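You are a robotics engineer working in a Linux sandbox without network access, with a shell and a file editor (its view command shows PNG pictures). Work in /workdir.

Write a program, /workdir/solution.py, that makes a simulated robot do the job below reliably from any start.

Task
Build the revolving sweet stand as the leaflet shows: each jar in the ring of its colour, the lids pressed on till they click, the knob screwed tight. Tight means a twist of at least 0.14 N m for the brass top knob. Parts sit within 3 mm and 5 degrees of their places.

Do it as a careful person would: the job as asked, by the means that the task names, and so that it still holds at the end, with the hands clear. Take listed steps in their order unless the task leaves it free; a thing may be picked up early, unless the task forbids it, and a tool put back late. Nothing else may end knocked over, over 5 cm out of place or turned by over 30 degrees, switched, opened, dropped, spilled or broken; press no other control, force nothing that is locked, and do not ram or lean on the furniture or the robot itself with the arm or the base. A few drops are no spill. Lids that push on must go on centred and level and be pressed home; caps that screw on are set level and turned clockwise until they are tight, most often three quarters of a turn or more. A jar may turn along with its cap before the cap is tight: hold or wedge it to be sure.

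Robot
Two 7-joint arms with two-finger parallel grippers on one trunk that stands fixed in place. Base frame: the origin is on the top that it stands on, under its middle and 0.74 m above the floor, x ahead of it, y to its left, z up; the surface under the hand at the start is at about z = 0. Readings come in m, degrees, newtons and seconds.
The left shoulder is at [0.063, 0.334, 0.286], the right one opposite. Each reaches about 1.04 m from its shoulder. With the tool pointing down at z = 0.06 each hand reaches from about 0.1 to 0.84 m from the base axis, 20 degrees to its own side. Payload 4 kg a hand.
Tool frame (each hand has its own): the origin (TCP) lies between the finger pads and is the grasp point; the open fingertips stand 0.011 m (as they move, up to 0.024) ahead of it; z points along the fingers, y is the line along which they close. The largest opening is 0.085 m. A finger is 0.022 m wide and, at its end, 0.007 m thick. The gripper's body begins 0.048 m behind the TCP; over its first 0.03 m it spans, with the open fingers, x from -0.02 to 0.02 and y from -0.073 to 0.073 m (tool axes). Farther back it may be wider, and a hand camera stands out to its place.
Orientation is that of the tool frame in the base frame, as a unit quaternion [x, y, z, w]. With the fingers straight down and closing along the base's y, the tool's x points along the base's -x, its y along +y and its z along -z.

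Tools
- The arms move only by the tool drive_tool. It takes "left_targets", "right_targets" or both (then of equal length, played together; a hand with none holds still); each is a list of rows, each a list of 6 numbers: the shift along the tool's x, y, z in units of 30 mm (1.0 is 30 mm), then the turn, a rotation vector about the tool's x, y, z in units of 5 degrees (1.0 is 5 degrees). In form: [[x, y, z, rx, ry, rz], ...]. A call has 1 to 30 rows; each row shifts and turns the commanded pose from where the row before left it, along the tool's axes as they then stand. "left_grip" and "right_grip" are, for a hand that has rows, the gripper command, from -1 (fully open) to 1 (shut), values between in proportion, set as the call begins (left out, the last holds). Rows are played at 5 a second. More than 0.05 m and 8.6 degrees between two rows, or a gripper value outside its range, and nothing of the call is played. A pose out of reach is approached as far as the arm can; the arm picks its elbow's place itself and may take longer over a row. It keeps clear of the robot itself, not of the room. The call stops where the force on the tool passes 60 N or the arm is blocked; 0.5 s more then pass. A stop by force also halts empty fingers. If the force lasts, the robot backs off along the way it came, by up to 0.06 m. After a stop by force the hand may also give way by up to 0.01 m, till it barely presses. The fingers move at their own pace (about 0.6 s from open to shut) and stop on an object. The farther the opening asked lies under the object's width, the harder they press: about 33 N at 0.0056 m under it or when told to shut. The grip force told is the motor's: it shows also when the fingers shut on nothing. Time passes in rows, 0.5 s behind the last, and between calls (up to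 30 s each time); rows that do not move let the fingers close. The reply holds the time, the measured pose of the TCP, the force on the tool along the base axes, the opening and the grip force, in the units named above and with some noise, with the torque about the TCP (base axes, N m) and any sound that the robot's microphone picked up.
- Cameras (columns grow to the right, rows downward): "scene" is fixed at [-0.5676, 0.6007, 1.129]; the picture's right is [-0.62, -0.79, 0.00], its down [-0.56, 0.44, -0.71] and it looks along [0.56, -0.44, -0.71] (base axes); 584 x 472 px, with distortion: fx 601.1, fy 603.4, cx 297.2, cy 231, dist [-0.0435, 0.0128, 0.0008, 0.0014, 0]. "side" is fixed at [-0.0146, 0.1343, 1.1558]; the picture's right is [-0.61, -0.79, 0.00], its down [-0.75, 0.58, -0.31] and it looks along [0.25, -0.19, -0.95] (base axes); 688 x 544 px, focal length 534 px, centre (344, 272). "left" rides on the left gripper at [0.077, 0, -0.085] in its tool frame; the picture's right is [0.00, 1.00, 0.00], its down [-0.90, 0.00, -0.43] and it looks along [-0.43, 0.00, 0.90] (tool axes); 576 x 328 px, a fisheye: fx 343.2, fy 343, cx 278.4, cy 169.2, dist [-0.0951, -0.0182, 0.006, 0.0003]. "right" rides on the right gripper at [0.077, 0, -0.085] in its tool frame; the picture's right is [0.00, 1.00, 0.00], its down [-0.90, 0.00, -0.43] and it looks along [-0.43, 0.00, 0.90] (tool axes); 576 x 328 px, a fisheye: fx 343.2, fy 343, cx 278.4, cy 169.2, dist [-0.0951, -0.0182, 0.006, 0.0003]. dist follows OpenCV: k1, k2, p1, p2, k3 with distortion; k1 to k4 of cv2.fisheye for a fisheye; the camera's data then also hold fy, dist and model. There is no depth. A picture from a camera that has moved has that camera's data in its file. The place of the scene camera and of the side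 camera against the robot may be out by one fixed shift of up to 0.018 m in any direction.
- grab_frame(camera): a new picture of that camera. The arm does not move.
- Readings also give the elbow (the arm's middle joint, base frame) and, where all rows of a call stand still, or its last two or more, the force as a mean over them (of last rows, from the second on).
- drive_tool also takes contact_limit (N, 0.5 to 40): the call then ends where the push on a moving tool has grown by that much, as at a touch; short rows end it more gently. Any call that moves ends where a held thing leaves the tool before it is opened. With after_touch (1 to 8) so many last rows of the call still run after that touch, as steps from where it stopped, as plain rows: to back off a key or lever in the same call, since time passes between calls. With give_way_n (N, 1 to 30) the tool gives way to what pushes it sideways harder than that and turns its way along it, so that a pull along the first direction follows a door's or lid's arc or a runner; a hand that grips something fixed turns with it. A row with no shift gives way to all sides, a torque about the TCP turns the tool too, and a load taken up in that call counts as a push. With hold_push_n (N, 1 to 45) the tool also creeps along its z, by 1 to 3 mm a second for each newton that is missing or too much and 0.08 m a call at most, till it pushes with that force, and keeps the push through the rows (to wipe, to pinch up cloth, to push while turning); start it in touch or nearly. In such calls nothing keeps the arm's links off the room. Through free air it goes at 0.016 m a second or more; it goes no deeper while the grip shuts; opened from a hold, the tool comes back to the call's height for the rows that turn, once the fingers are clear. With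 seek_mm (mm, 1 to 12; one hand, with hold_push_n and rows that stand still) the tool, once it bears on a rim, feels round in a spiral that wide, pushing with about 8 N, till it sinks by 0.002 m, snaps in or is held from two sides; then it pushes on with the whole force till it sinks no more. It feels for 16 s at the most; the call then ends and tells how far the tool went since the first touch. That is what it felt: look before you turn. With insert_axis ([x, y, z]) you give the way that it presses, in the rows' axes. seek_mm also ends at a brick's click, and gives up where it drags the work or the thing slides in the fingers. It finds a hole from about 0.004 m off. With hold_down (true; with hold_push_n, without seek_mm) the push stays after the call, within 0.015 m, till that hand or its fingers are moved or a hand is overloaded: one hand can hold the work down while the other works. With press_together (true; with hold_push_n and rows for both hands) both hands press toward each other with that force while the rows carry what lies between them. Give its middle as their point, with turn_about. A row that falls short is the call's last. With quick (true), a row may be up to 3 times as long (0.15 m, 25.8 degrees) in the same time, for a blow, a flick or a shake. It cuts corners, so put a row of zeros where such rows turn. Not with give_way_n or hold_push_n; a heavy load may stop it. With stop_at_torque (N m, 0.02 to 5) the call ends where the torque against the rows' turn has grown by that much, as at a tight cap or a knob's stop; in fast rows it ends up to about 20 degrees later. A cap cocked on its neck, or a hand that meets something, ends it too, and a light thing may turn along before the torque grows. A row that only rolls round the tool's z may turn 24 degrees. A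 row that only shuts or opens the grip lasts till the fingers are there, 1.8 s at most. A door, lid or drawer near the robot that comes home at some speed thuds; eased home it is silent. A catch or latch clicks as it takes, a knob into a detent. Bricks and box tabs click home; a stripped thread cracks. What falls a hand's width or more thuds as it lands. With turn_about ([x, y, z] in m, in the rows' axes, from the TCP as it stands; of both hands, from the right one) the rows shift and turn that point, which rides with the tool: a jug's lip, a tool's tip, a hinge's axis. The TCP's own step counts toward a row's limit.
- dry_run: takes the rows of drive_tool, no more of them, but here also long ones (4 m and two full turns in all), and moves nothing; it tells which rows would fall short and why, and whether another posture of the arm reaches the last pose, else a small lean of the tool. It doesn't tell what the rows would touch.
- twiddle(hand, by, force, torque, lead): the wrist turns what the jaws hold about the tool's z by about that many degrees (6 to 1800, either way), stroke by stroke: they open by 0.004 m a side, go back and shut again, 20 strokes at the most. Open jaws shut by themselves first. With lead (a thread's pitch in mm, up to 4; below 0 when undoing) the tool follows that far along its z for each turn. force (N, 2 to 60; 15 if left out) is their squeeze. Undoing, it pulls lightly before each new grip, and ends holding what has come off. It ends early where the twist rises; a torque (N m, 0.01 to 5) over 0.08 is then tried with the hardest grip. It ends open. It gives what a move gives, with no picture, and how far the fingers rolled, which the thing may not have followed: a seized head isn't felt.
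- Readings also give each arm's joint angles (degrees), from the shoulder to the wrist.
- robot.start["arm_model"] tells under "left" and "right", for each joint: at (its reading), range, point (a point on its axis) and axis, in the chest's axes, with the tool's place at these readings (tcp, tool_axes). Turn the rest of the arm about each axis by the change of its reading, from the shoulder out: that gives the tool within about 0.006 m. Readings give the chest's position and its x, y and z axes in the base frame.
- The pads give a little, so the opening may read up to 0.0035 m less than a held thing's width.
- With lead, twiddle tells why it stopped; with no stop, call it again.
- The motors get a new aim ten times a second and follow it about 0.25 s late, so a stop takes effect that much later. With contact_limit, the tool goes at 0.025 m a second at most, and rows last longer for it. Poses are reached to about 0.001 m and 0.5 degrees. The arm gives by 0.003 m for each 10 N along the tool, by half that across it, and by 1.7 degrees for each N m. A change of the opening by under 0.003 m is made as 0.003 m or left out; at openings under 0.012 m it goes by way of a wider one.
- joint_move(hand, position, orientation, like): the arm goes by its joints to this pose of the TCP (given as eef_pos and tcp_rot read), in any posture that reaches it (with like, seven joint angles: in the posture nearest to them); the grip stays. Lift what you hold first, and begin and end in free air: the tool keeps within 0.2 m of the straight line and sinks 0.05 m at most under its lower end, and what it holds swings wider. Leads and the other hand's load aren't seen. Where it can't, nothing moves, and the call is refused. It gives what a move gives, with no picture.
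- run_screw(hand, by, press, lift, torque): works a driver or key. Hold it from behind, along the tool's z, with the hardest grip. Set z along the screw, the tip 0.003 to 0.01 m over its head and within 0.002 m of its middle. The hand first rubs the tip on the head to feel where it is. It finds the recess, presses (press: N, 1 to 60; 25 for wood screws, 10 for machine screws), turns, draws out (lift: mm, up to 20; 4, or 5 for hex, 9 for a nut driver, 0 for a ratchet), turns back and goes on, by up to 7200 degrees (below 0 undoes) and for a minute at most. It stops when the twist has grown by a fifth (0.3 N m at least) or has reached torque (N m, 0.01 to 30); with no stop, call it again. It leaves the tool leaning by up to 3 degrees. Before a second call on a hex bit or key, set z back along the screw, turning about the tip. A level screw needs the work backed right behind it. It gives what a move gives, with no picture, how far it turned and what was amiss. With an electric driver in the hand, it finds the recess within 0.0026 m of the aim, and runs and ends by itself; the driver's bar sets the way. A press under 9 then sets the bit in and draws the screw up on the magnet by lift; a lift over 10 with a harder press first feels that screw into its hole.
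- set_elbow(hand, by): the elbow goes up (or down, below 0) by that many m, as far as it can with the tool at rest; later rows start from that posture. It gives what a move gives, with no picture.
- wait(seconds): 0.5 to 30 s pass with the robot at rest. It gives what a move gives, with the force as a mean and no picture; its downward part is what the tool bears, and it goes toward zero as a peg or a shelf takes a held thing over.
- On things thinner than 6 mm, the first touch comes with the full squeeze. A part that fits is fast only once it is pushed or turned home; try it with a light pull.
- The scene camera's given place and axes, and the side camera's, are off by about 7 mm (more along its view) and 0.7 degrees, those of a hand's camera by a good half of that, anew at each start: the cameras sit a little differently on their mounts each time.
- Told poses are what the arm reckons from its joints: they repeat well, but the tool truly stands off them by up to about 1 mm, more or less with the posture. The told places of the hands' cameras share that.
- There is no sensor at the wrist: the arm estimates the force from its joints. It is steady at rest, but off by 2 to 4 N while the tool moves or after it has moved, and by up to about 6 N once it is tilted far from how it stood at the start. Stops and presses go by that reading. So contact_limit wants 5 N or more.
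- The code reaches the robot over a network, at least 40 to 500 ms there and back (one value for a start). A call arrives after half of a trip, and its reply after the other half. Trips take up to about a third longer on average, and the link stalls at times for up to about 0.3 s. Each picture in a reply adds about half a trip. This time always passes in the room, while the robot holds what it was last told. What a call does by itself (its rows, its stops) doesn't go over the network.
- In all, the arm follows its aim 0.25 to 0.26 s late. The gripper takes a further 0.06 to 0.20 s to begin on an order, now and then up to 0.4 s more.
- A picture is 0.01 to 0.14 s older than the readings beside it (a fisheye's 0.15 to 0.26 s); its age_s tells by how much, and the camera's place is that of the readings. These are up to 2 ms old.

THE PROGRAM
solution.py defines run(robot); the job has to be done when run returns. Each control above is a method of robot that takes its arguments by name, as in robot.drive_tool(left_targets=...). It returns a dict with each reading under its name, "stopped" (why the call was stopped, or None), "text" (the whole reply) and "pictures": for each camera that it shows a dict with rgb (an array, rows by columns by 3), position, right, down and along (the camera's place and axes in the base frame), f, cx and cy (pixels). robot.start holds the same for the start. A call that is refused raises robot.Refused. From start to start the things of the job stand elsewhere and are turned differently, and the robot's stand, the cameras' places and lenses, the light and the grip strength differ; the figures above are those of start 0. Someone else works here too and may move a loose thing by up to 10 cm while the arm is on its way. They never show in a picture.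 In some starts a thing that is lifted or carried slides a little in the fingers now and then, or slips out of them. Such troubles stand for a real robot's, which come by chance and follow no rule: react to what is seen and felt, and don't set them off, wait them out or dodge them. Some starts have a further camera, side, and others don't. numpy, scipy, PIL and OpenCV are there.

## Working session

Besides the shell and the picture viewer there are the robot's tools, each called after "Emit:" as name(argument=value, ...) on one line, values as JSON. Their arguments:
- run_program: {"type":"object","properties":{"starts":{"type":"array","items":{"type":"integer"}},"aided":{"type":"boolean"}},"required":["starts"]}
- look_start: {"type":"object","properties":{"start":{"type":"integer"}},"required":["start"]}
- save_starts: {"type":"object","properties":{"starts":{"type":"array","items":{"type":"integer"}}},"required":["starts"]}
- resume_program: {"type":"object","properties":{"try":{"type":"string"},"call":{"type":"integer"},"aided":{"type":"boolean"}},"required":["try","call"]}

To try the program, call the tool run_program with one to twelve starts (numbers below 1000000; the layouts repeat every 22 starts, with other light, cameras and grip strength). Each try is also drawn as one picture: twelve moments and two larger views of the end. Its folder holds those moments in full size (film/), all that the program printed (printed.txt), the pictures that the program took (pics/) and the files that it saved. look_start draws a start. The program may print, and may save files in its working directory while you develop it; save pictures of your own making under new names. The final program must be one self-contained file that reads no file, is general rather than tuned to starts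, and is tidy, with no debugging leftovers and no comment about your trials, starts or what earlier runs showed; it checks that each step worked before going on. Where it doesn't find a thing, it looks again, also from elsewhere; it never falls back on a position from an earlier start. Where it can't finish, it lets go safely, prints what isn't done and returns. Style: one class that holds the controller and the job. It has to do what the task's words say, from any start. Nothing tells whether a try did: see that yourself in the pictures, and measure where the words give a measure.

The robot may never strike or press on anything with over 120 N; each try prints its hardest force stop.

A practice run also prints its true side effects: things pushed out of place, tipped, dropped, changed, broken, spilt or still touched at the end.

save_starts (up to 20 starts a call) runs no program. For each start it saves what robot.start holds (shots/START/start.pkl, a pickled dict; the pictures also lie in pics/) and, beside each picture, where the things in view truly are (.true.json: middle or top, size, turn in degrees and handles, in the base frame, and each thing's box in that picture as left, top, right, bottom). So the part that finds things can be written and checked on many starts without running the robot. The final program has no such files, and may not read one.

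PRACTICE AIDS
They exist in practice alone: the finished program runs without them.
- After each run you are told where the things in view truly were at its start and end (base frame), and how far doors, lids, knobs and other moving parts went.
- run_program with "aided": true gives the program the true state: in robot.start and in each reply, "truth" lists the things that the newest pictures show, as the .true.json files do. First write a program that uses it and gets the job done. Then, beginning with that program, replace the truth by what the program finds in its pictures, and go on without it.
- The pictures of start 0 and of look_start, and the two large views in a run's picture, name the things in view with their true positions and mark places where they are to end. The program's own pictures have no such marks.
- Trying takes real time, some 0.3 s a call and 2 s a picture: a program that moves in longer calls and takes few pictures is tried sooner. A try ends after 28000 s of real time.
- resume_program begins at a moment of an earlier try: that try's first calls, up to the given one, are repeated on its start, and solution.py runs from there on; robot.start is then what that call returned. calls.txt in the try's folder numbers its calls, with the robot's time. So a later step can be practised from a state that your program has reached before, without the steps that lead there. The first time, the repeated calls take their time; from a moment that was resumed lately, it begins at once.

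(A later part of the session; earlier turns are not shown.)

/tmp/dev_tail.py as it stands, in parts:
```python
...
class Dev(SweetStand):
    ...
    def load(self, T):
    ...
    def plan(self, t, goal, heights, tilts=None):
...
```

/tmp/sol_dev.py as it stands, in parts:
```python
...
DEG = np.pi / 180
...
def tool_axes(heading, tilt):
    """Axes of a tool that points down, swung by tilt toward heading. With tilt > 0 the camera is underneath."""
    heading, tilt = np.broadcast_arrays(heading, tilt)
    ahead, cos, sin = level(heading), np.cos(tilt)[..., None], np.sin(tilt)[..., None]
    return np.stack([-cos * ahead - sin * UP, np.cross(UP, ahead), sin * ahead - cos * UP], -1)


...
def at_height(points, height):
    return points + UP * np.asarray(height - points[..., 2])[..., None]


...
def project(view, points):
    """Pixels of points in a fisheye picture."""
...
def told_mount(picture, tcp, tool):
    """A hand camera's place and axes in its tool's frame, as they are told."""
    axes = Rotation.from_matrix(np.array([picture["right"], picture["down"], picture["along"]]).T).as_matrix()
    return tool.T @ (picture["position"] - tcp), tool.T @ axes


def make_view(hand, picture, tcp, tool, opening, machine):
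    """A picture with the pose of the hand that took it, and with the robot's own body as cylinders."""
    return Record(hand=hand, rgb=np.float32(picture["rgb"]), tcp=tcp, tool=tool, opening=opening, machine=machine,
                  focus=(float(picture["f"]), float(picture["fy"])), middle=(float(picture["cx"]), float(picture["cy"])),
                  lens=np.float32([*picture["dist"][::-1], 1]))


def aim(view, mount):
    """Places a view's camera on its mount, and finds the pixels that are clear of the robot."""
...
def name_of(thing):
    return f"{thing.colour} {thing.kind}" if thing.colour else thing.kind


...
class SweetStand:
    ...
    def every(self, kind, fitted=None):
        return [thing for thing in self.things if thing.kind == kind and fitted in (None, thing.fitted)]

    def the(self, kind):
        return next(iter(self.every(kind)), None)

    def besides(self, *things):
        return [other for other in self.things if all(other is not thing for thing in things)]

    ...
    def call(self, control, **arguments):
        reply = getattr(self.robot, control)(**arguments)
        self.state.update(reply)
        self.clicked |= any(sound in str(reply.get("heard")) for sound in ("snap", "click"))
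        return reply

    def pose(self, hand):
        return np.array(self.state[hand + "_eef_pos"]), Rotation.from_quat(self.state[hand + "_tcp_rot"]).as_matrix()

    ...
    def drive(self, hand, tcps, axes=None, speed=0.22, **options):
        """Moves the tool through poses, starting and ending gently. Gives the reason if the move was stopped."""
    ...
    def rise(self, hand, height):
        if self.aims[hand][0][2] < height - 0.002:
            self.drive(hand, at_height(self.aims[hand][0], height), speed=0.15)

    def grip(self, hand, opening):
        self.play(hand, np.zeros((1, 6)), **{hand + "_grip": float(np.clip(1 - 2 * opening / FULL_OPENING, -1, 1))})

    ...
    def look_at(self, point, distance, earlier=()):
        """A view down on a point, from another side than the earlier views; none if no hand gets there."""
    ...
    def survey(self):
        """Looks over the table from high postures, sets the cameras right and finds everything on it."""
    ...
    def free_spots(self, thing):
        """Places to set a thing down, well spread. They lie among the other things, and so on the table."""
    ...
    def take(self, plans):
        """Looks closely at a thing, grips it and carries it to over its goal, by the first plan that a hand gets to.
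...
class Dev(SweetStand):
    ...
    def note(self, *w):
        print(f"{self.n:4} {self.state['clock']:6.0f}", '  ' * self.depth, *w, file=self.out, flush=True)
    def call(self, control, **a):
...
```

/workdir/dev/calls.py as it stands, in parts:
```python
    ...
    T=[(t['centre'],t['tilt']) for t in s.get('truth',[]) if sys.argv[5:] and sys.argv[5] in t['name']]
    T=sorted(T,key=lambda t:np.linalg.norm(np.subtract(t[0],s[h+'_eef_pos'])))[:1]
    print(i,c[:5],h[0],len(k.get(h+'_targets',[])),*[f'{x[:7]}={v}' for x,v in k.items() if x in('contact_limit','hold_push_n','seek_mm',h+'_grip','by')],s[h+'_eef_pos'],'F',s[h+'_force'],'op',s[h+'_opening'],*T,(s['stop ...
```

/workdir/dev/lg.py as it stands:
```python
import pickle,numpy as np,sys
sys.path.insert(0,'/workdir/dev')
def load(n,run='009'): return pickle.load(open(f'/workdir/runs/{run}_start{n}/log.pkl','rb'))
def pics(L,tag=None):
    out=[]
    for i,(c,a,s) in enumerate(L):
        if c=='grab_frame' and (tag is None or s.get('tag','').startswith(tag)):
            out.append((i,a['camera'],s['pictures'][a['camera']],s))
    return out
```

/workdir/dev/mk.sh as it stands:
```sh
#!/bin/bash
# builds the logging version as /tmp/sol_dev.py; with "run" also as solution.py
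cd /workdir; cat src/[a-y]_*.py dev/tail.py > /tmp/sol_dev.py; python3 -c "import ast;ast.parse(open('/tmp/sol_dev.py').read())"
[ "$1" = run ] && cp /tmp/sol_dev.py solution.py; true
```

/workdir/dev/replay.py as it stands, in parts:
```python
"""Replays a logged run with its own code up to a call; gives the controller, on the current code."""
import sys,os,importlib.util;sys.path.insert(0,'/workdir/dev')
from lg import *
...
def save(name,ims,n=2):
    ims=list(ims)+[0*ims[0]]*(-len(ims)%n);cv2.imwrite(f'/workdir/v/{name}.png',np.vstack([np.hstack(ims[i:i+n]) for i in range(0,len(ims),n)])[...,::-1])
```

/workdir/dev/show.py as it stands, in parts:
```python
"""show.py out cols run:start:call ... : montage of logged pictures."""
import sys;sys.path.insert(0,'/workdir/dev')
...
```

```bash
cd /workdir; cat > dev/go_drop.py <<'E'


def drop_build(self):
    self.survey()
    self.seen_at = [thing.at for thing in self.things]
    rng = np.random.default_rng(int(abs(self.the('foot').at[0]) * 1e4))
    lids, jars = self.every('lid'), self.every('jar')
    for thing, lean in [(self.the('sign'), 0), (self.the('sign'), 25), (self.the('knob'), 0), (self.the('knob'), 70), (lids[0], 0), (lids[1], 85), (lids[2], 85), (jars[0], 0), (jars[1], 35), (self.the('washer'), 0), (jars[2], 50)]:
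        if getattr(thing, 'down', False): continue
        tilts = (0,) if not lean else (30,) if lean < 60 else (40,)
        spots = self.free_spots(thing)[:4]
        plans = self.plans(thing, thing.at[None], spots, tilts, (0.13,) if lean < 60 else (.13, .21))
        if not (plan := self.take(plans)): continue
        hand = plan.hand
        if lean:
            tcp, tool = self.aims[hand]
            self.drive(hand, [tcp] * 6, tool_axes(plan.heading + plan.turn, plan.tilt - np.linspace(0, lean, 7)[1:] * DEG))
        self.grip(hand, .085)
        self.call('wait', seconds=2)
        self.rise(hand, .26)
        T = [u for u in self.state['truth'] if u['name'].split()[-1] == thing.kind and (thing.kind != 'jar' or u['name'].startswith(thing.colour))]
        if not T:
            self.look_at(at_height(thing.at, .01), .45)
            T = [u for u in self.state['truth'] if u['name'].split()[-1] == thing.kind and (thing.kind != 'jar' or u['name'].startswith(thing.colour))]
        T = [u for u in T if all(np.linalg.norm((o.at - u['centre'])[:2]) > .01 for o in self.besides(thing) if o.kind == thing.kind)]
        if not T: self.note('DROP lost', name_of(thing)); thing.down = True; continue
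        u = min(T, key=lambda u: np.linalg.norm((u['centre'] - thing.at)[:2]))
        self.note('DROP', name_of(thing), 'lean', lean, 'from', thing.at, 'to', u['centre'], 'tilt', u['tilt'], 'yaw', u['yaw'])
        thing.at = at_height(np.array(u['centre']), 0.)
        if u['tilt'] > 5 or thing.kind == 'washer':
            thing.down = True
            views = []
            for distance in (.4, .4, .22):
                views += self.look_at(at_height(thing.at, .01), distance, views)
                self.note('PIC', name_of(thing), distance)
Dev.build = drop_build
E
dev/mk.sh; cat /tmp/sol_dev.py dev/go_drop.py > solution.py
```

```text
(no output)
```

Emit:
run_program(starts=[1,2,4,9,10,13], aided=true)

```text
start 1: the program ran to its end; ended at 404 s after 150 calls; force stops 0; side effects: pb jar red was dropped, not set down; pb sign was dropped, not set down; pb jar green was dropped, not set down; pb jar yellow was dropped, not set down; picture: runs/013_start1/film.png
truly, at the start (base frame, m): sweet stand foot middle [0.348, -0.05, 0.091], turned 35.0 degrees; brass thrust washer middle [0.243, 0.389, 0.02], turned -92.0 degrees; sweet stand turntable middle [0.389, 0.228, 0.025], turned -86.0 degrees; red sweet jar middle [0.411, -0.388, 0.041], turned -67.0 degrees; green sweet jar middle [0.184, -0.293, 0.041], turned -128.0 degrees; yellow sweet jar middle [0.19, 0.074, 0.041], turned 82.0 degrees; brown sweet jar middle [0.341, -0.211, 0.041], turned -10.0 degrees; sweet stand sign middle [0.193, 0.282, 0.043], turned -143.0 degrees; sweet jar lid middle [0.184, -0.189, 0.014], turned -120.0 degrees; sweet jar lid middle [0.32, -0.4, 0.014], turned -65.0 degrees; sweet jar lid middle [0.122, -0.016, 0.014], turned 141.0 degrees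; sweet jar lid middle [0.273, -0.292, 0.014], turned 83.0 degrees; brass top knob middle [0.347, 0.462, 0.011], turned -115.0 degrees; sweet stand leaflet middle [0.616, 0.056, 0.133], turned -88.0 degrees; peg board middle [0.318, 0.387, 0.023], turned -92.0 degrees
truly, at the end (base frame, m): sweet stand foot middle [0.348, -0.05, 0.091], turned 35.0 degrees; brass thrust washer middle [0.243, 0.389, 0.02], turned -92.0 degrees; sweet stand turntable middle [0.389, 0.228, 0.025], turned -86.0 degrees; red sweet jar middle [0.407, -0.298, 0.041], turned -52.0 degrees; green sweet jar middle [0.475, -0.195, 0.041], turned -106.0 degrees; yellow sweet jar middle [0.176, 0.099, 0.027], turned 4.0 degrees; brown sweet jar middle [0.341, -0.211, 0.041], turned -10.0 degrees; sweet stand sign middle [0.254, 0.135, 0.025], turned -51.0 degrees; sweet jar lid middle [0.489, -0.101, 0.014], turned -99.0 degrees; sweet jar lid middle [0.32, -0.4, 0.014], turned -65.0 degrees; sweet jar lid middle [0.122, -0.016, 0.014], turned 141.0 degrees; sweet jar lid middle [0.198, -0.122, 0.014], turned 135.0 degrees; brass top knob middle [0.266, 0.462, 0.013], turned -10.0 degrees
Not done: turntable, sign, red jar, green jar, yellow jar, brown jar, washer, knob, lid, lid, lid, lid

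start 2: the program ran to its end; ended at 426 s after 170 calls; force stops 0; side effects: pb jar red was dropped, not set down; pb knob was dropped, not set down; pb jar green was dropped, not set down; pb sign was dropped, not set down; pb jar yellow was dropped, not set down; picture: runs/013_start2/film.png
truly, at the start (base frame, m): sweet stand foot middle [0.263, 0.008, 0.091], turned 78.0 degrees; brass thrust washer middle [0.178, 0.428, 0.02], turned -96.0 degrees; sweet stand turntable middle [0.322, 0.227, 0.025], turned -84.0 degrees; red sweet jar middle [0.393, -0.329, 0.041], turned 70.0 degrees; green sweet jar middle [0.424, -0.137, 0.041], turned 44.0 degrees; yellow sweet jar middle [0.333, -0.169, 0.041], turned -156.0 degrees; brown sweet jar middle [0.28, -0.438, 0.041], turned -141.0 degrees; sweet stand sign middle [0.561, 0.215, 0.043], turned -22.0 degrees; sweet jar lid middle [0.137, 0.222, 0.014], turned 46.0 degrees; sweet jar lid middle [0.222, -0.337, 0.014], turned -37.0 degrees; sweet jar lid middle [0.444, -0.426, 0.014], turned -157.0 degrees; sweet jar lid middle [0.067, -0.136, 0.014], turned 116.0 degrees; brass top knob middle [0.495, 0.325, 0.011], turned 159.0 degrees; sweet stand leaflet middle [0.62, -0.069, 0.133], turned -84.0 degrees
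truly, at the end (base frame, m): sweet stand foot middle [0.263, 0.008, 0.091], turned 78.0 degrees; brass thrust washer middle [0.178, 0.428, 0.02], turned -96.0 degrees; sweet stand turntable middle [0.322, 0.227, 0.025], turned -84.0 degrees; red sweet jar middle [0.4, -0.265, 0.041], turned 85.0 degrees; green sweet jar middle [0.436, -0.187, 0.027], turned -11.0 degrees; yellow sweet jar middle [0.476, 0.338, 0.027], turned -166.0 degrees; brown sweet jar middle [0.28, -0.438, 0.041], turned -141.0 degrees; sweet stand sign middle [0.638, 0.267, 0.043], turned -120.0 degrees; sweet jar lid middle [0.44, -0.041, 0.014], turned -1.0 degrees; sweet jar lid middle [0.304, -0.321, 0.014], turned -41.0 degrees; sweet jar lid middle [0.444, -0.426, 0.014], turned -157.0 degrees; sweet jar lid middle [0.067, -0.136, 0.014], turned 116.0 degrees; brass top knob middle [0.505, 0.194, 0.011], turned 166.0 degrees
Not done: turntable, sign, red jar, green jar, yellow jar, brown jar, washer, knob, lid, lid, lid, lid

start 4: the program ran to its end; ended at 348 s after 144 calls; force stops 0; side effects: pb jar red was dropped, not set down; pb jar green was dropped, not set down; pb sign was dropped, not set down; picture: runs/013_start4/film.png
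truly, at the start (base frame, m): sweet stand foot middle [0.256, 0.07, 0.091], turned 85.0 degrees; brass thrust washer middle [0.13, 0.505, 0.02], turned -109.0 degrees; sweet stand turntable middle [0.259, 0.288, 0.025], turned -93.0 degrees; red sweet jar middle [0.256, -0.088, 0.041], turned 94.0 degrees; green sweet jar middle [0.084, -0.152, 0.041], turned 43.0 degrees; yellow sweet jar middle [0.4, -0.093, 0.041], turned -55.0 degrees; brown sweet jar middle [0.399, -0.296, 0.041], turned 18.0 degrees; sweet stand sign middle [0.448, 0.306, 0.043], turned -120.0 degrees; sweet jar lid middle [0.092, 0.07, 0.014], turned 147.0 degrees; sweet jar lid middle [0.181, -0.216, 0.014], turned 135.0 degrees; sweet jar lid middle [0.285, -0.2, 0.014], turned 121.0 degrees; sweet jar lid middle [0.174, -0.358, 0.014], turned 109.0 degrees; brass top knob middle [0.055, 0.226, 0.011], turned -151.0 degrees; sweet stand leaflet middle [0.574, 0.014, 0.133], turned -89.0 degrees
truly, at the end (base frame, m): sweet stand foot middle [0.256, 0.07, 0.091], turned 85.0 degrees; brass thrust washer middle [0.13, 0.505, 0.02], turned -109.0 degrees; sweet stand turntable middle [0.259, 0.288, 0.025], turned -93.0 degrees; red sweet jar middle [0.233, -0.147, 0.027], turned 133.0 degrees; green sweet jar middle [0.425, -0.024, 0.027], turned -3.0 degrees; yellow sweet jar middle [0.4, -0.097, 0.041], turned -56.0 degrees; brown sweet jar middle [0.399, -0.296, 0.041], turned 18.0 degrees; sweet stand sign middle [0.365, 0.205, 0.043], turned 5.0 degrees; sweet jar lid middle [0.092, 0.07, 0.014], turned 147.0 degrees; sweet jar lid middle [0.181, -0.216, 0.014], turned 135.0 degrees; sweet jar lid middle [0.335, -0.336, 0.014], turned 103.0 degrees; sweet jar lid middle [0.362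, -0.194, 0.014], turned 114.0 degrees; brass top knob middle [0.395, 0.229, 0.014], turned 170.0 degrees
Stopped: the left arm finds no way back
Not done: turntable, sign, red jar, green jar, yellow jar, brown jar, washer, knob, lid, lid, lid, lid

start 9: the program ran to its end; ended at 395 s after 169 calls; force stops 0; side effects: pb jar red was dropped, not set down; pb knob was dropped, not set down; pb sign was dropped, not set down; pb jar green was dropped, not set down; picture: runs/013_start9/film.png
truly, at the start (base frame, m): sweet stand foot middle [0.251, -0.098, 0.091], turned 104.0 degrees; brass thrust washer middle [0.235, 0.34, 0.02], turned -90.0 degrees; sweet stand turntable middle [0.296, 0.174, 0.025], turned 4.0 degrees; red sweet jar middle [0.394, -0.029, 0.041], turned -26.0 degrees; green sweet jar middle [0.445, -0.259, 0.041], turned 65.0 degrees; yellow sweet jar middle [0.421, -0.144, 0.041], turned 45.0 degrees; brown sweet jar middle [0.45, -0.373, 0.041], turned 85.0 degrees; sweet stand sign middle [0.226, 0.446, 0.043], turned -123.0 degrees; sweet jar lid middle [0.111, -0.43, 0.014], turned -40.0 degrees; sweet jar lid middle [0.248, -0.37, 0.014], turned 178.0 degrees; sweet jar lid middle [0.25, -0.248, 0.014], turned -137.0 degrees; sweet jar lid middle [0.37, -0.382, 0.014], turned -121.0 degrees; brass top knob middle [0.057, 0.127, 0.011], turned 59.0 degrees; sweet stand leaflet middle [0.622, -0.168, 0.133], turned -91.0 degrees
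truly, at the end (base frame, m): sweet stand foot middle [0.251, -0.098, 0.091], turned 104.0 degrees; brass thrust washer middle [0.456, -0.073, 0.002], turned -108.0 degrees; sweet stand turntable middle [0.296, 0.174, 0.025], turned 4.0 degrees; red sweet jar middle [0.348, -0.187, 0.027], turned -28.0 degrees; green sweet jar middle [0.444, 0.031, 0.027], turned 119.0 degrees; yellow sweet jar middle [0.438, -0.123, 0.041], turned 69.0 degrees; brown sweet jar middle [0.45, -0.373, 0.041], turned 85.0 degrees; sweet stand sign middle [0.234, 0.028, 0.025], turned 98.0 degrees; sweet jar lid middle [0.111, -0.43, 0.014], turned -40.0 degrees; sweet jar lid middle [0.248, -0.37, 0.014], turned 178.0 degrees; sweet jar lid middle [0.345, -0.28, 0.014], turned -136.0 degrees; sweet jar lid middle [0.37, -0.382, 0.014], turned -121.0 degrees; brass top knob middle [0.515, 0.089, 0.014], turned -48.0 degrees
Not done: turntable, sign, red jar, green jar, yellow jar, brown jar, washer, knob, lid, lid, lid, lid

start 10: the program ran to its end; ended at 360 s after 171 calls; force stops 0; side effects: pb jar red was dropped, not set down; pb jar green was dropped, not set down; pb knob was dropped, not set down; pb jar yellow was dropped, not set down; picture: runs/013_start10/film.png
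truly, at the start (base frame, m): sweet stand foot middle [0.295, -0.032, 0.091], turned -85.0 degrees; brass thrust washer middle [0.24, 0.324, 0.02], turned -91.0 degrees; sweet stand turntable middle [0.325, 0.167, 0.025], turned -90.0 degrees; red sweet jar middle [0.432, -0.094, 0.041], turned 71.0 degrees; green sweet jar middle [0.371, -0.483, 0.041], turned 3.0 degrees; yellow sweet jar middle [0.23, -0.43, 0.041], turned 138.0 degrees; brown sweet jar middle [0.306, -0.284, 0.041], turned -101.0 degrees; sweet stand sign middle [0.078, 0.198, 0.043], turned 110.0 degrees; sweet jar lid middle [0.275, -0.182, 0.014], turned 166.0 degrees; sweet jar lid middle [0.19, -0.169, 0.014], turned -46.0 degrees; sweet jar lid middle [0.169, -0.054, 0.014], turned 1.0 degrees; sweet jar lid middle [0.37, -0.37, 0.014], turned 164.0 degrees; brass top knob middle [0.337, 0.441, 0.011], turned -88.0 degrees; sweet stand leaflet middle [0.627, -0.127, 0.133], turned -90.0 degrees; peg board middle [0.315, 0.323, 0.023], turned -91.0 degrees
truly, at the end (base frame, m): sweet stand foot middle [0.295, -0.032, 0.091], turned -85.0 degrees; brass thrust washer middle [0.46, -0.12, 0.002], turned -157.0 degrees; sweet stand turntable middle [0.325, 0.167, 0.025], turned -90.0 degrees; red sweet jar middle [0.459, -0.415, 0.041], turned 25.0 degrees; green sweet jar middle [0.381, -0.451, 0.027], turned -1.0 degrees; yellow sweet jar middle [0.427, -0.287, 0.027], turned -136.0 degrees; brown sweet jar middle [0.306, -0.284, 0.041], turned -101.0 degrees; sweet stand sign middle [0.436, 0.132, 0.026], turned 117.0 degrees; sweet jar lid middle [0.275, -0.182, 0.014], turned 166.0 degrees; sweet jar lid middle [0.574, -0.439, 0.014], turned -93.0 degrees; sweet jar lid middle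 [0.402, -0.199, 0.014], turned 14.0 degrees; sweet jar lid middle [0.37, -0.37, 0.014], turned 164.0 degrees; brass top knob middle [0.475, 0.044, 0.012], turned -62.0 degrees
Not done: turntable, sign, red jar, green jar, yellow jar, brown jar, washer, knob, lid, lid, lid, lid

start 13: the program ran to its end; ended at 373 s after 165 calls; force stops 0; side effects: pb jar green was dropped, not set down; pb jar red was dropped, not set down; pb knob was dropped, not set down; pb sign was dropped, not set down; pb jar yellow was dropped, not set down; picture: runs/013_start13/film.png
truly, at the start (base frame, m): sweet stand foot middle [0.27, 0.015, 0.091], turned -95.0 degrees; brass thrust washer middle [0.203, 0.381, 0.02], turned -80.0 degrees; sweet stand turntable middle [0.32, 0.224, 0.025], turned -89.0 degrees; red sweet jar middle [0.29, -0.125, 0.041], turned 127.0 degrees; green sweet jar middle [0.399, -0.249, 0.041], turned -27.0 degrees; yellow sweet jar middle [0.288, -0.271, 0.041], turned 131.0 degrees; brown sweet jar middle [0.318, -0.421, 0.041], turned 90.0 degrees; sweet stand sign middle [0.085, 0.153, 0.043], turned 54.0 degrees; sweet jar lid middle [0.405, -0.13, 0.014], turned -151.0 degrees; sweet jar lid middle [0.116, -0.01, 0.014], turned -171.0 degrees; sweet jar lid middle [-0.021, -0.241, 0.014], turned -40.0 degrees; sweet jar lid middle [0.175, -0.159, 0.014], turned -96.0 degrees; brass top knob middle [0.165, 0.229, 0.011], turned -5.0 degrees; sweet stand leaflet middle [0.572, -0.111, 0.133], turned -86.0 degrees; peg board middle [0.277, 0.395, 0.023], turned -80.0 degrees
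truly, at the end (base frame, m): sweet stand foot middle [0.27, 0.015, 0.091], turned -95.0 degrees; brass thrust washer middle [0.203, 0.381, 0.02], turned -80.0 degrees; sweet stand turntable middle [0.32, 0.224, 0.025], turned -89.0 degrees; red sweet jar middle [0.422, -0.063, 0.041], turned 143.0 degrees; green sweet jar middle [0.409, -0.19, 0.041], turned -31.0 degrees; yellow sweet jar middle [0.321, -0.314, 0.027], turned 58.0 degrees; brown sweet jar middle [0.318, -0.421, 0.041], turned 90.0 degrees; sweet stand sign middle [0.336, -0.102, 0.025], turned 18.0 degrees; sweet jar lid middle [0.437, -0.13, 0.014], turned -148.0 degrees; sweet jar lid middle [0.369, -0.115, 0.014], turned 24.0 degrees; sweet jar lid middle [-0.021, -0.241, 0.014], turned -40.0 degrees; sweet jar lid middle [0.175, -0.16, 0.014], turned -96.0 degrees; brass top knob middle [0.432, 0.057, 0.011], turned -172.0 degrees
Not done: turntable, sign, red jar, green jar, yellow jar, brown jar, washer, knob, lid, lid, lid, lid
```

```bash
cd /workdir; for n in 1 2 4 9 10 13; do echo "# $n"; grep -h "DROP" runs/013_start$n/trace.txt | sed 's/ \+/ /g; s/ DROP//' | cut -d' ' -f2,4- ; done; grep -n "transit.*False" runs/013_start4/trace.txt | tail -3; tail -8 runs/013_start4/trace.txt | cut -c1-200
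```

```text
# 1
35 sign lean 0 from [0.28 0.119 0.13 ] to [0.254, 0.135, 0.025] tilt 90 yaw -51.0
80 lid lean 85 from [ 0.42 -0.279 0.13 ] to [0.489, -0.101, 0.014] tilt 138 yaw -99.0
101 lid lean 85 from [ 0.16 -0.119 0.13 ] to [0.198, -0.122, 0.014] tilt 0 yaw 135.0
113 red jar lean 0 from [ 0.4 -0.3 0.13] to [0.407, -0.298, 0.041] tilt 0 yaw -52.0
128 green jar lean 35 from [ 0.48 -0.241 0.13 ] to [0.475, -0.195, 0.041] tilt 0 yaw -106.0
142 yellow jar lean 50 from [0.18 0.08 0.13] to [0.176, 0.099, 0.027] tilt 90 yaw 4.0
# 2
33 sign lean 0 from [0.5 0.221 0.13 ] to [0.5, 0.221, 0.043] tilt 0 yaw -18.0
49 sign lean 25 from [0.499 0.22 0.13 ] to [0.638, 0.267, 0.043] tilt 180 yaw -120.0
71 knob lean 0 from [0.5 0.2 0.131] to [0.506, 0.202, 0.011] tilt 0 yaw 156.0
96 lid lean 0 from [ 0.44 -0.041 0.129] to [0.44, -0.041, 0.014] tilt 0 yaw -1.0
125 red jar lean 0 from [ 0.4 -0.259 0.13 ] to [0.4, -0.265, 0.041] tilt 0 yaw 85.0
140 green jar lean 35 from [ 0.44 -0.16 0.129] to [0.436, -0.187, 0.027] tilt 90 yaw -11.0
163 yellow jar lean 50 from [0.481 0.32 0.13 ] to [0.476, 0.338, 0.027] tilt 90 yaw -166.0
# 4
36 lost sign
50 knob lean 70 from [0.4 0.2 0.129] to [0.395, 0.229, 0.014] tilt 116 yaw 170.0
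76 lid lean 0 from [ 0.381 -0.201 0.131] to [0.362, -0.194, 0.014] tilt 0 yaw 114.0
105 red jar lean 0 from [ 0.32 -0.12 0.13] to [0.233, -0.147, 0.027] tilt 90 yaw 133.0
125 green jar lean 35 from [0.42 0. 0.13] to [0.425, -0.024, 0.027] tilt 90 yaw -3.0
# 9
35 sign lean 25 from [0.441 0.081 0.13 ] to [0.234, 0.028, 0.025] tilt 90 yaw 98.0
55 knob lean 0 from [0.42 0.059 0.131] to [0.42, 0.06, 0.011] tilt 0 yaw 17.0
69 knob lean 70 from [0.42 0.06 0.13] to [0.515, 0.089, 0.014] tilt 111 yaw -48.0
109 red jar lean 0 from [ 0.359 -0.24 0.129] to [0.348, -0.187, 0.027] tilt 90 yaw -28.0
131 green jar lean 35 from [0.419 0.02 0.131] to [0.444, 0.031, 0.027] tilt 90 yaw 119.0
152 washer lean 0 from [ 0.46 -0.06 0.13] to [0.456, -0.073, 0.002] tilt 0 yaw -108.0
# 10
36 sign lean 0 from [0.461 0.04 0.13 ] to [0.436, 0.132, 0.026] tilt 91 yaw 117.0
56 knob lean 0 from [0.461 0.04 0.131] to [0.475, 0.044, 0.012] tilt 145 yaw -62.0
77 lid lean 0 from [ 0.401 -0.199 0.131] to [0.402, -0.199, 0.014] tilt 0 yaw 14.0
91 lid lean 85 from [ 0.441 -0.3 0.13 ] to [0.574, -0.439, 0.014] tilt 0 yaw -93.0
110 red jar lean 0 from [ 0.459 -0.42 0.13 ] to [0.459, -0.415, 0.041] tilt 0 yaw 25.0
123 green jar lean 35 from [ 0.38 -0.48 0.129] to [0.381, -0.451, 0.027] tilt 90 yaw -1.0
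143 washer lean 0 from [ 0.46 -0.121 0.13 ] to [0.46, -0.12, 0.002] tilt 0 yaw -157.0
164 yellow jar lean 50 from [ 0.44 -0.3 0.13] to [0.427, -0.287, 0.027] tilt 90 yaw -136.0
# 13
34 sign lean 0 from [ 0.34 -0.178 0.129] to [0.335, -0.107, 0.025] tilt 90 yaw 8.0
54 knob lean 0 from [0.42 0.06 0.13] to [0.426, 0.089, 0.011] tilt 0 yaw -48.0
68 knob lean 70 from [0.42 0.06 0.131] to [0.432, 0.057, 0.011] tilt 180 yaw -172.0
104 lid lean 85 from [ 0.099 -0.08 0.13 ] to [0.369, -0.115, 0.014] tilt 138 yaw 24.0
124 red jar lean 0 from [ 0.42 -0.059 0.129] to [0.422, -0.063, 0.041] tilt 0 yaw 143.0
137 green jar lean 35 from [ 0.38 -0.219 0.13 ] to [0.409, -0.19, 0.041] tilt 0 yaw -31.0
152 yellow jar lean 50 from [ 0.3 -0.3 0.13] to [0.321, -0.314, 0.027] tilt 90 yaw 58.0
92:  62    146    transit left [  84.   73.  -55.   -8. -123. -112.  163.] -> False  (1.5s)
93:  62    146    transit left [  84.   73.  -55.   -8. -123. -112.   73.] -> False  (1.7s)
178: 142    332      transit left [  0. -10.   0.  65.   0. 100.   0.] -> False  (1.7s)
 141    330      search lid 0.0
 141    330    locate [1] <lid [ 0.285 -0.2    0.   ] err [-77.2  -5.9   0. ]> [ 0.165  0.405 -0.32  -0.08 ] -> False  (0.0s)
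 141    330      search yellow jar 0.0 [ 0.398 -0.105] s0.41 f0.35 sh0.75
 141    330    locate [1] <yellow jar [ 0.4   -0.094  0.   ] err [0.4 3.4 0. ]> [ 0.28   0.52  -0.214  0.026] -> False  (0.0s)
 142    332    hunt <yellow jar [ 0.4   -0.094  0.   ] err [0.4 3.4 0. ]>
 142    332      transit left [  0. -10.   0.  65.   0. 100.   0.] -> False  (1.7s)
 144    348  transit left [  0. -10.   0.  65.   0. 100.   0.] -> True  (1.3s)
 144    348  real 979.5624616146088 cpu 25.168448034
```

```bash
cd /workdir; for n in 1 2 4 9 10 13; do echo "# $n" $(grep -h "PIC" runs/013_start$n/trace.txt | awk '{print $1":"$4$5}' | tr '\n' ' '); done; cat > dev/crop.py <<'E'
"""crop.py out cols half zoom run:start:call:name ... : crops round a thing's true place in logged pictures."""
import sys;sys.path.insert(0,'/workdir/dev')
from replay import *
out=[];C={};half,z=int(sys.argv[3]),float(sys.argv[4])
for a in sys.argv[5:]:
    run,n,i,name=a.split(':')
    if (run,n) not in C: C={(run,n):load(n,run)}
    c,k,s=C[run,n][int(i)];h=k['camera'];p=s['pictures'][h];tcp,tool=np.array(s[h+'_eef_pos']),Rotation.from_quat(s[h+'_tcp_rot']).as_matrix()
    v=make_view(h,p,tcp,tool,s[h+'_opening'],[]);aim(v,told_mount(p,tcp,tool))
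    q=min((project(v,np.array(t['centre'])) for t in s['truth'] if name in t['name']),key=lambda q:np.linalg.norm(q-v.middle))
    im=cv2.resize(cv2.getRectSubPix(np.uint8(v.rgb),(2*half,2*half),tuple(map(float,q))),None,fx=z,fy=z,interpolation=cv2.INTER_CUBIC);cv2.putText(im,a[4:],(4,14),0,.45,(0,0,255),1);out.append(im)
save(sys.argv[1],out,int(sys.argv[2]))
E
```

```text
# 1 37:sign0.4 40:sign0.4 43:sign0.22 83:lid0.4 86:lid0.4 88:lid0.22 144:yellowjar 147:yellowjar 149:yellowjar
# 2 54:sign0.4 56:sign0.4 59:sign0.22 145:greenjar 147:greenjar 150:greenjar 165:yellowjar 167:yellowjar 169:yellowjar
# 4 54:knob0.4 56:knob0.4 60:knob0.22 107:redjar 109:redjar 111:redjar 130:greenjar 133:greenjar 135:greenjar
# 9 37:sign0.4 40:sign0.4 42:sign0.22 71:knob0.4 74:knob0.4 76:knob0.22 112:redjar 114:redjar 117:redjar 133:greenjar 136:greenjar 138:greenjar 154:washer0.4 157:washer0.4 159:washer0.22
# 10 38:sign0.4 41:sign0.4 43:sign0.22 58:knob0.4 61:knob0.4 64:knob0.22 125:greenjar 127:greenjar 129:greenjar 145:washer0.4 148:washer0.4 150:washer0.22 166:yellowjar 168:yellowjar 170:yellowjar
# 13 36:sign0.4 39:sign0.4 41:sign0.22 73:knob0.4 76:knob0.4 78:knob0.22 107:lid0.4 110:lid0.4 112:lid0.22 157:yellowjar 159:yellowjar 163:yellowjar
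```

```bash
cd /workdir; export OMP_NUM_THREADS=1; python3 dev/crop.py a 6 90 1.4 013:1:37:sign 013:1:43:sign 013:2:54:sign 013:2:59:sign 013:9:40:sign 013:9:42:sign 013:4:54:knob 013:4:60:knob 013:10:58:knob 013:10:64:knob 013:13:73:knob 013:13:78:knob 013:1:83:lid 013:1:88:lid 013:13:107:lid 013:13:112:lid 013:9:154:washer 013:9:159:washer 013:1:144:yellow 013:1:149:yellow 013:2:145:green 013:2:150:green 013:9:112:red 013:9:117:red
```

```text
(no output)
```

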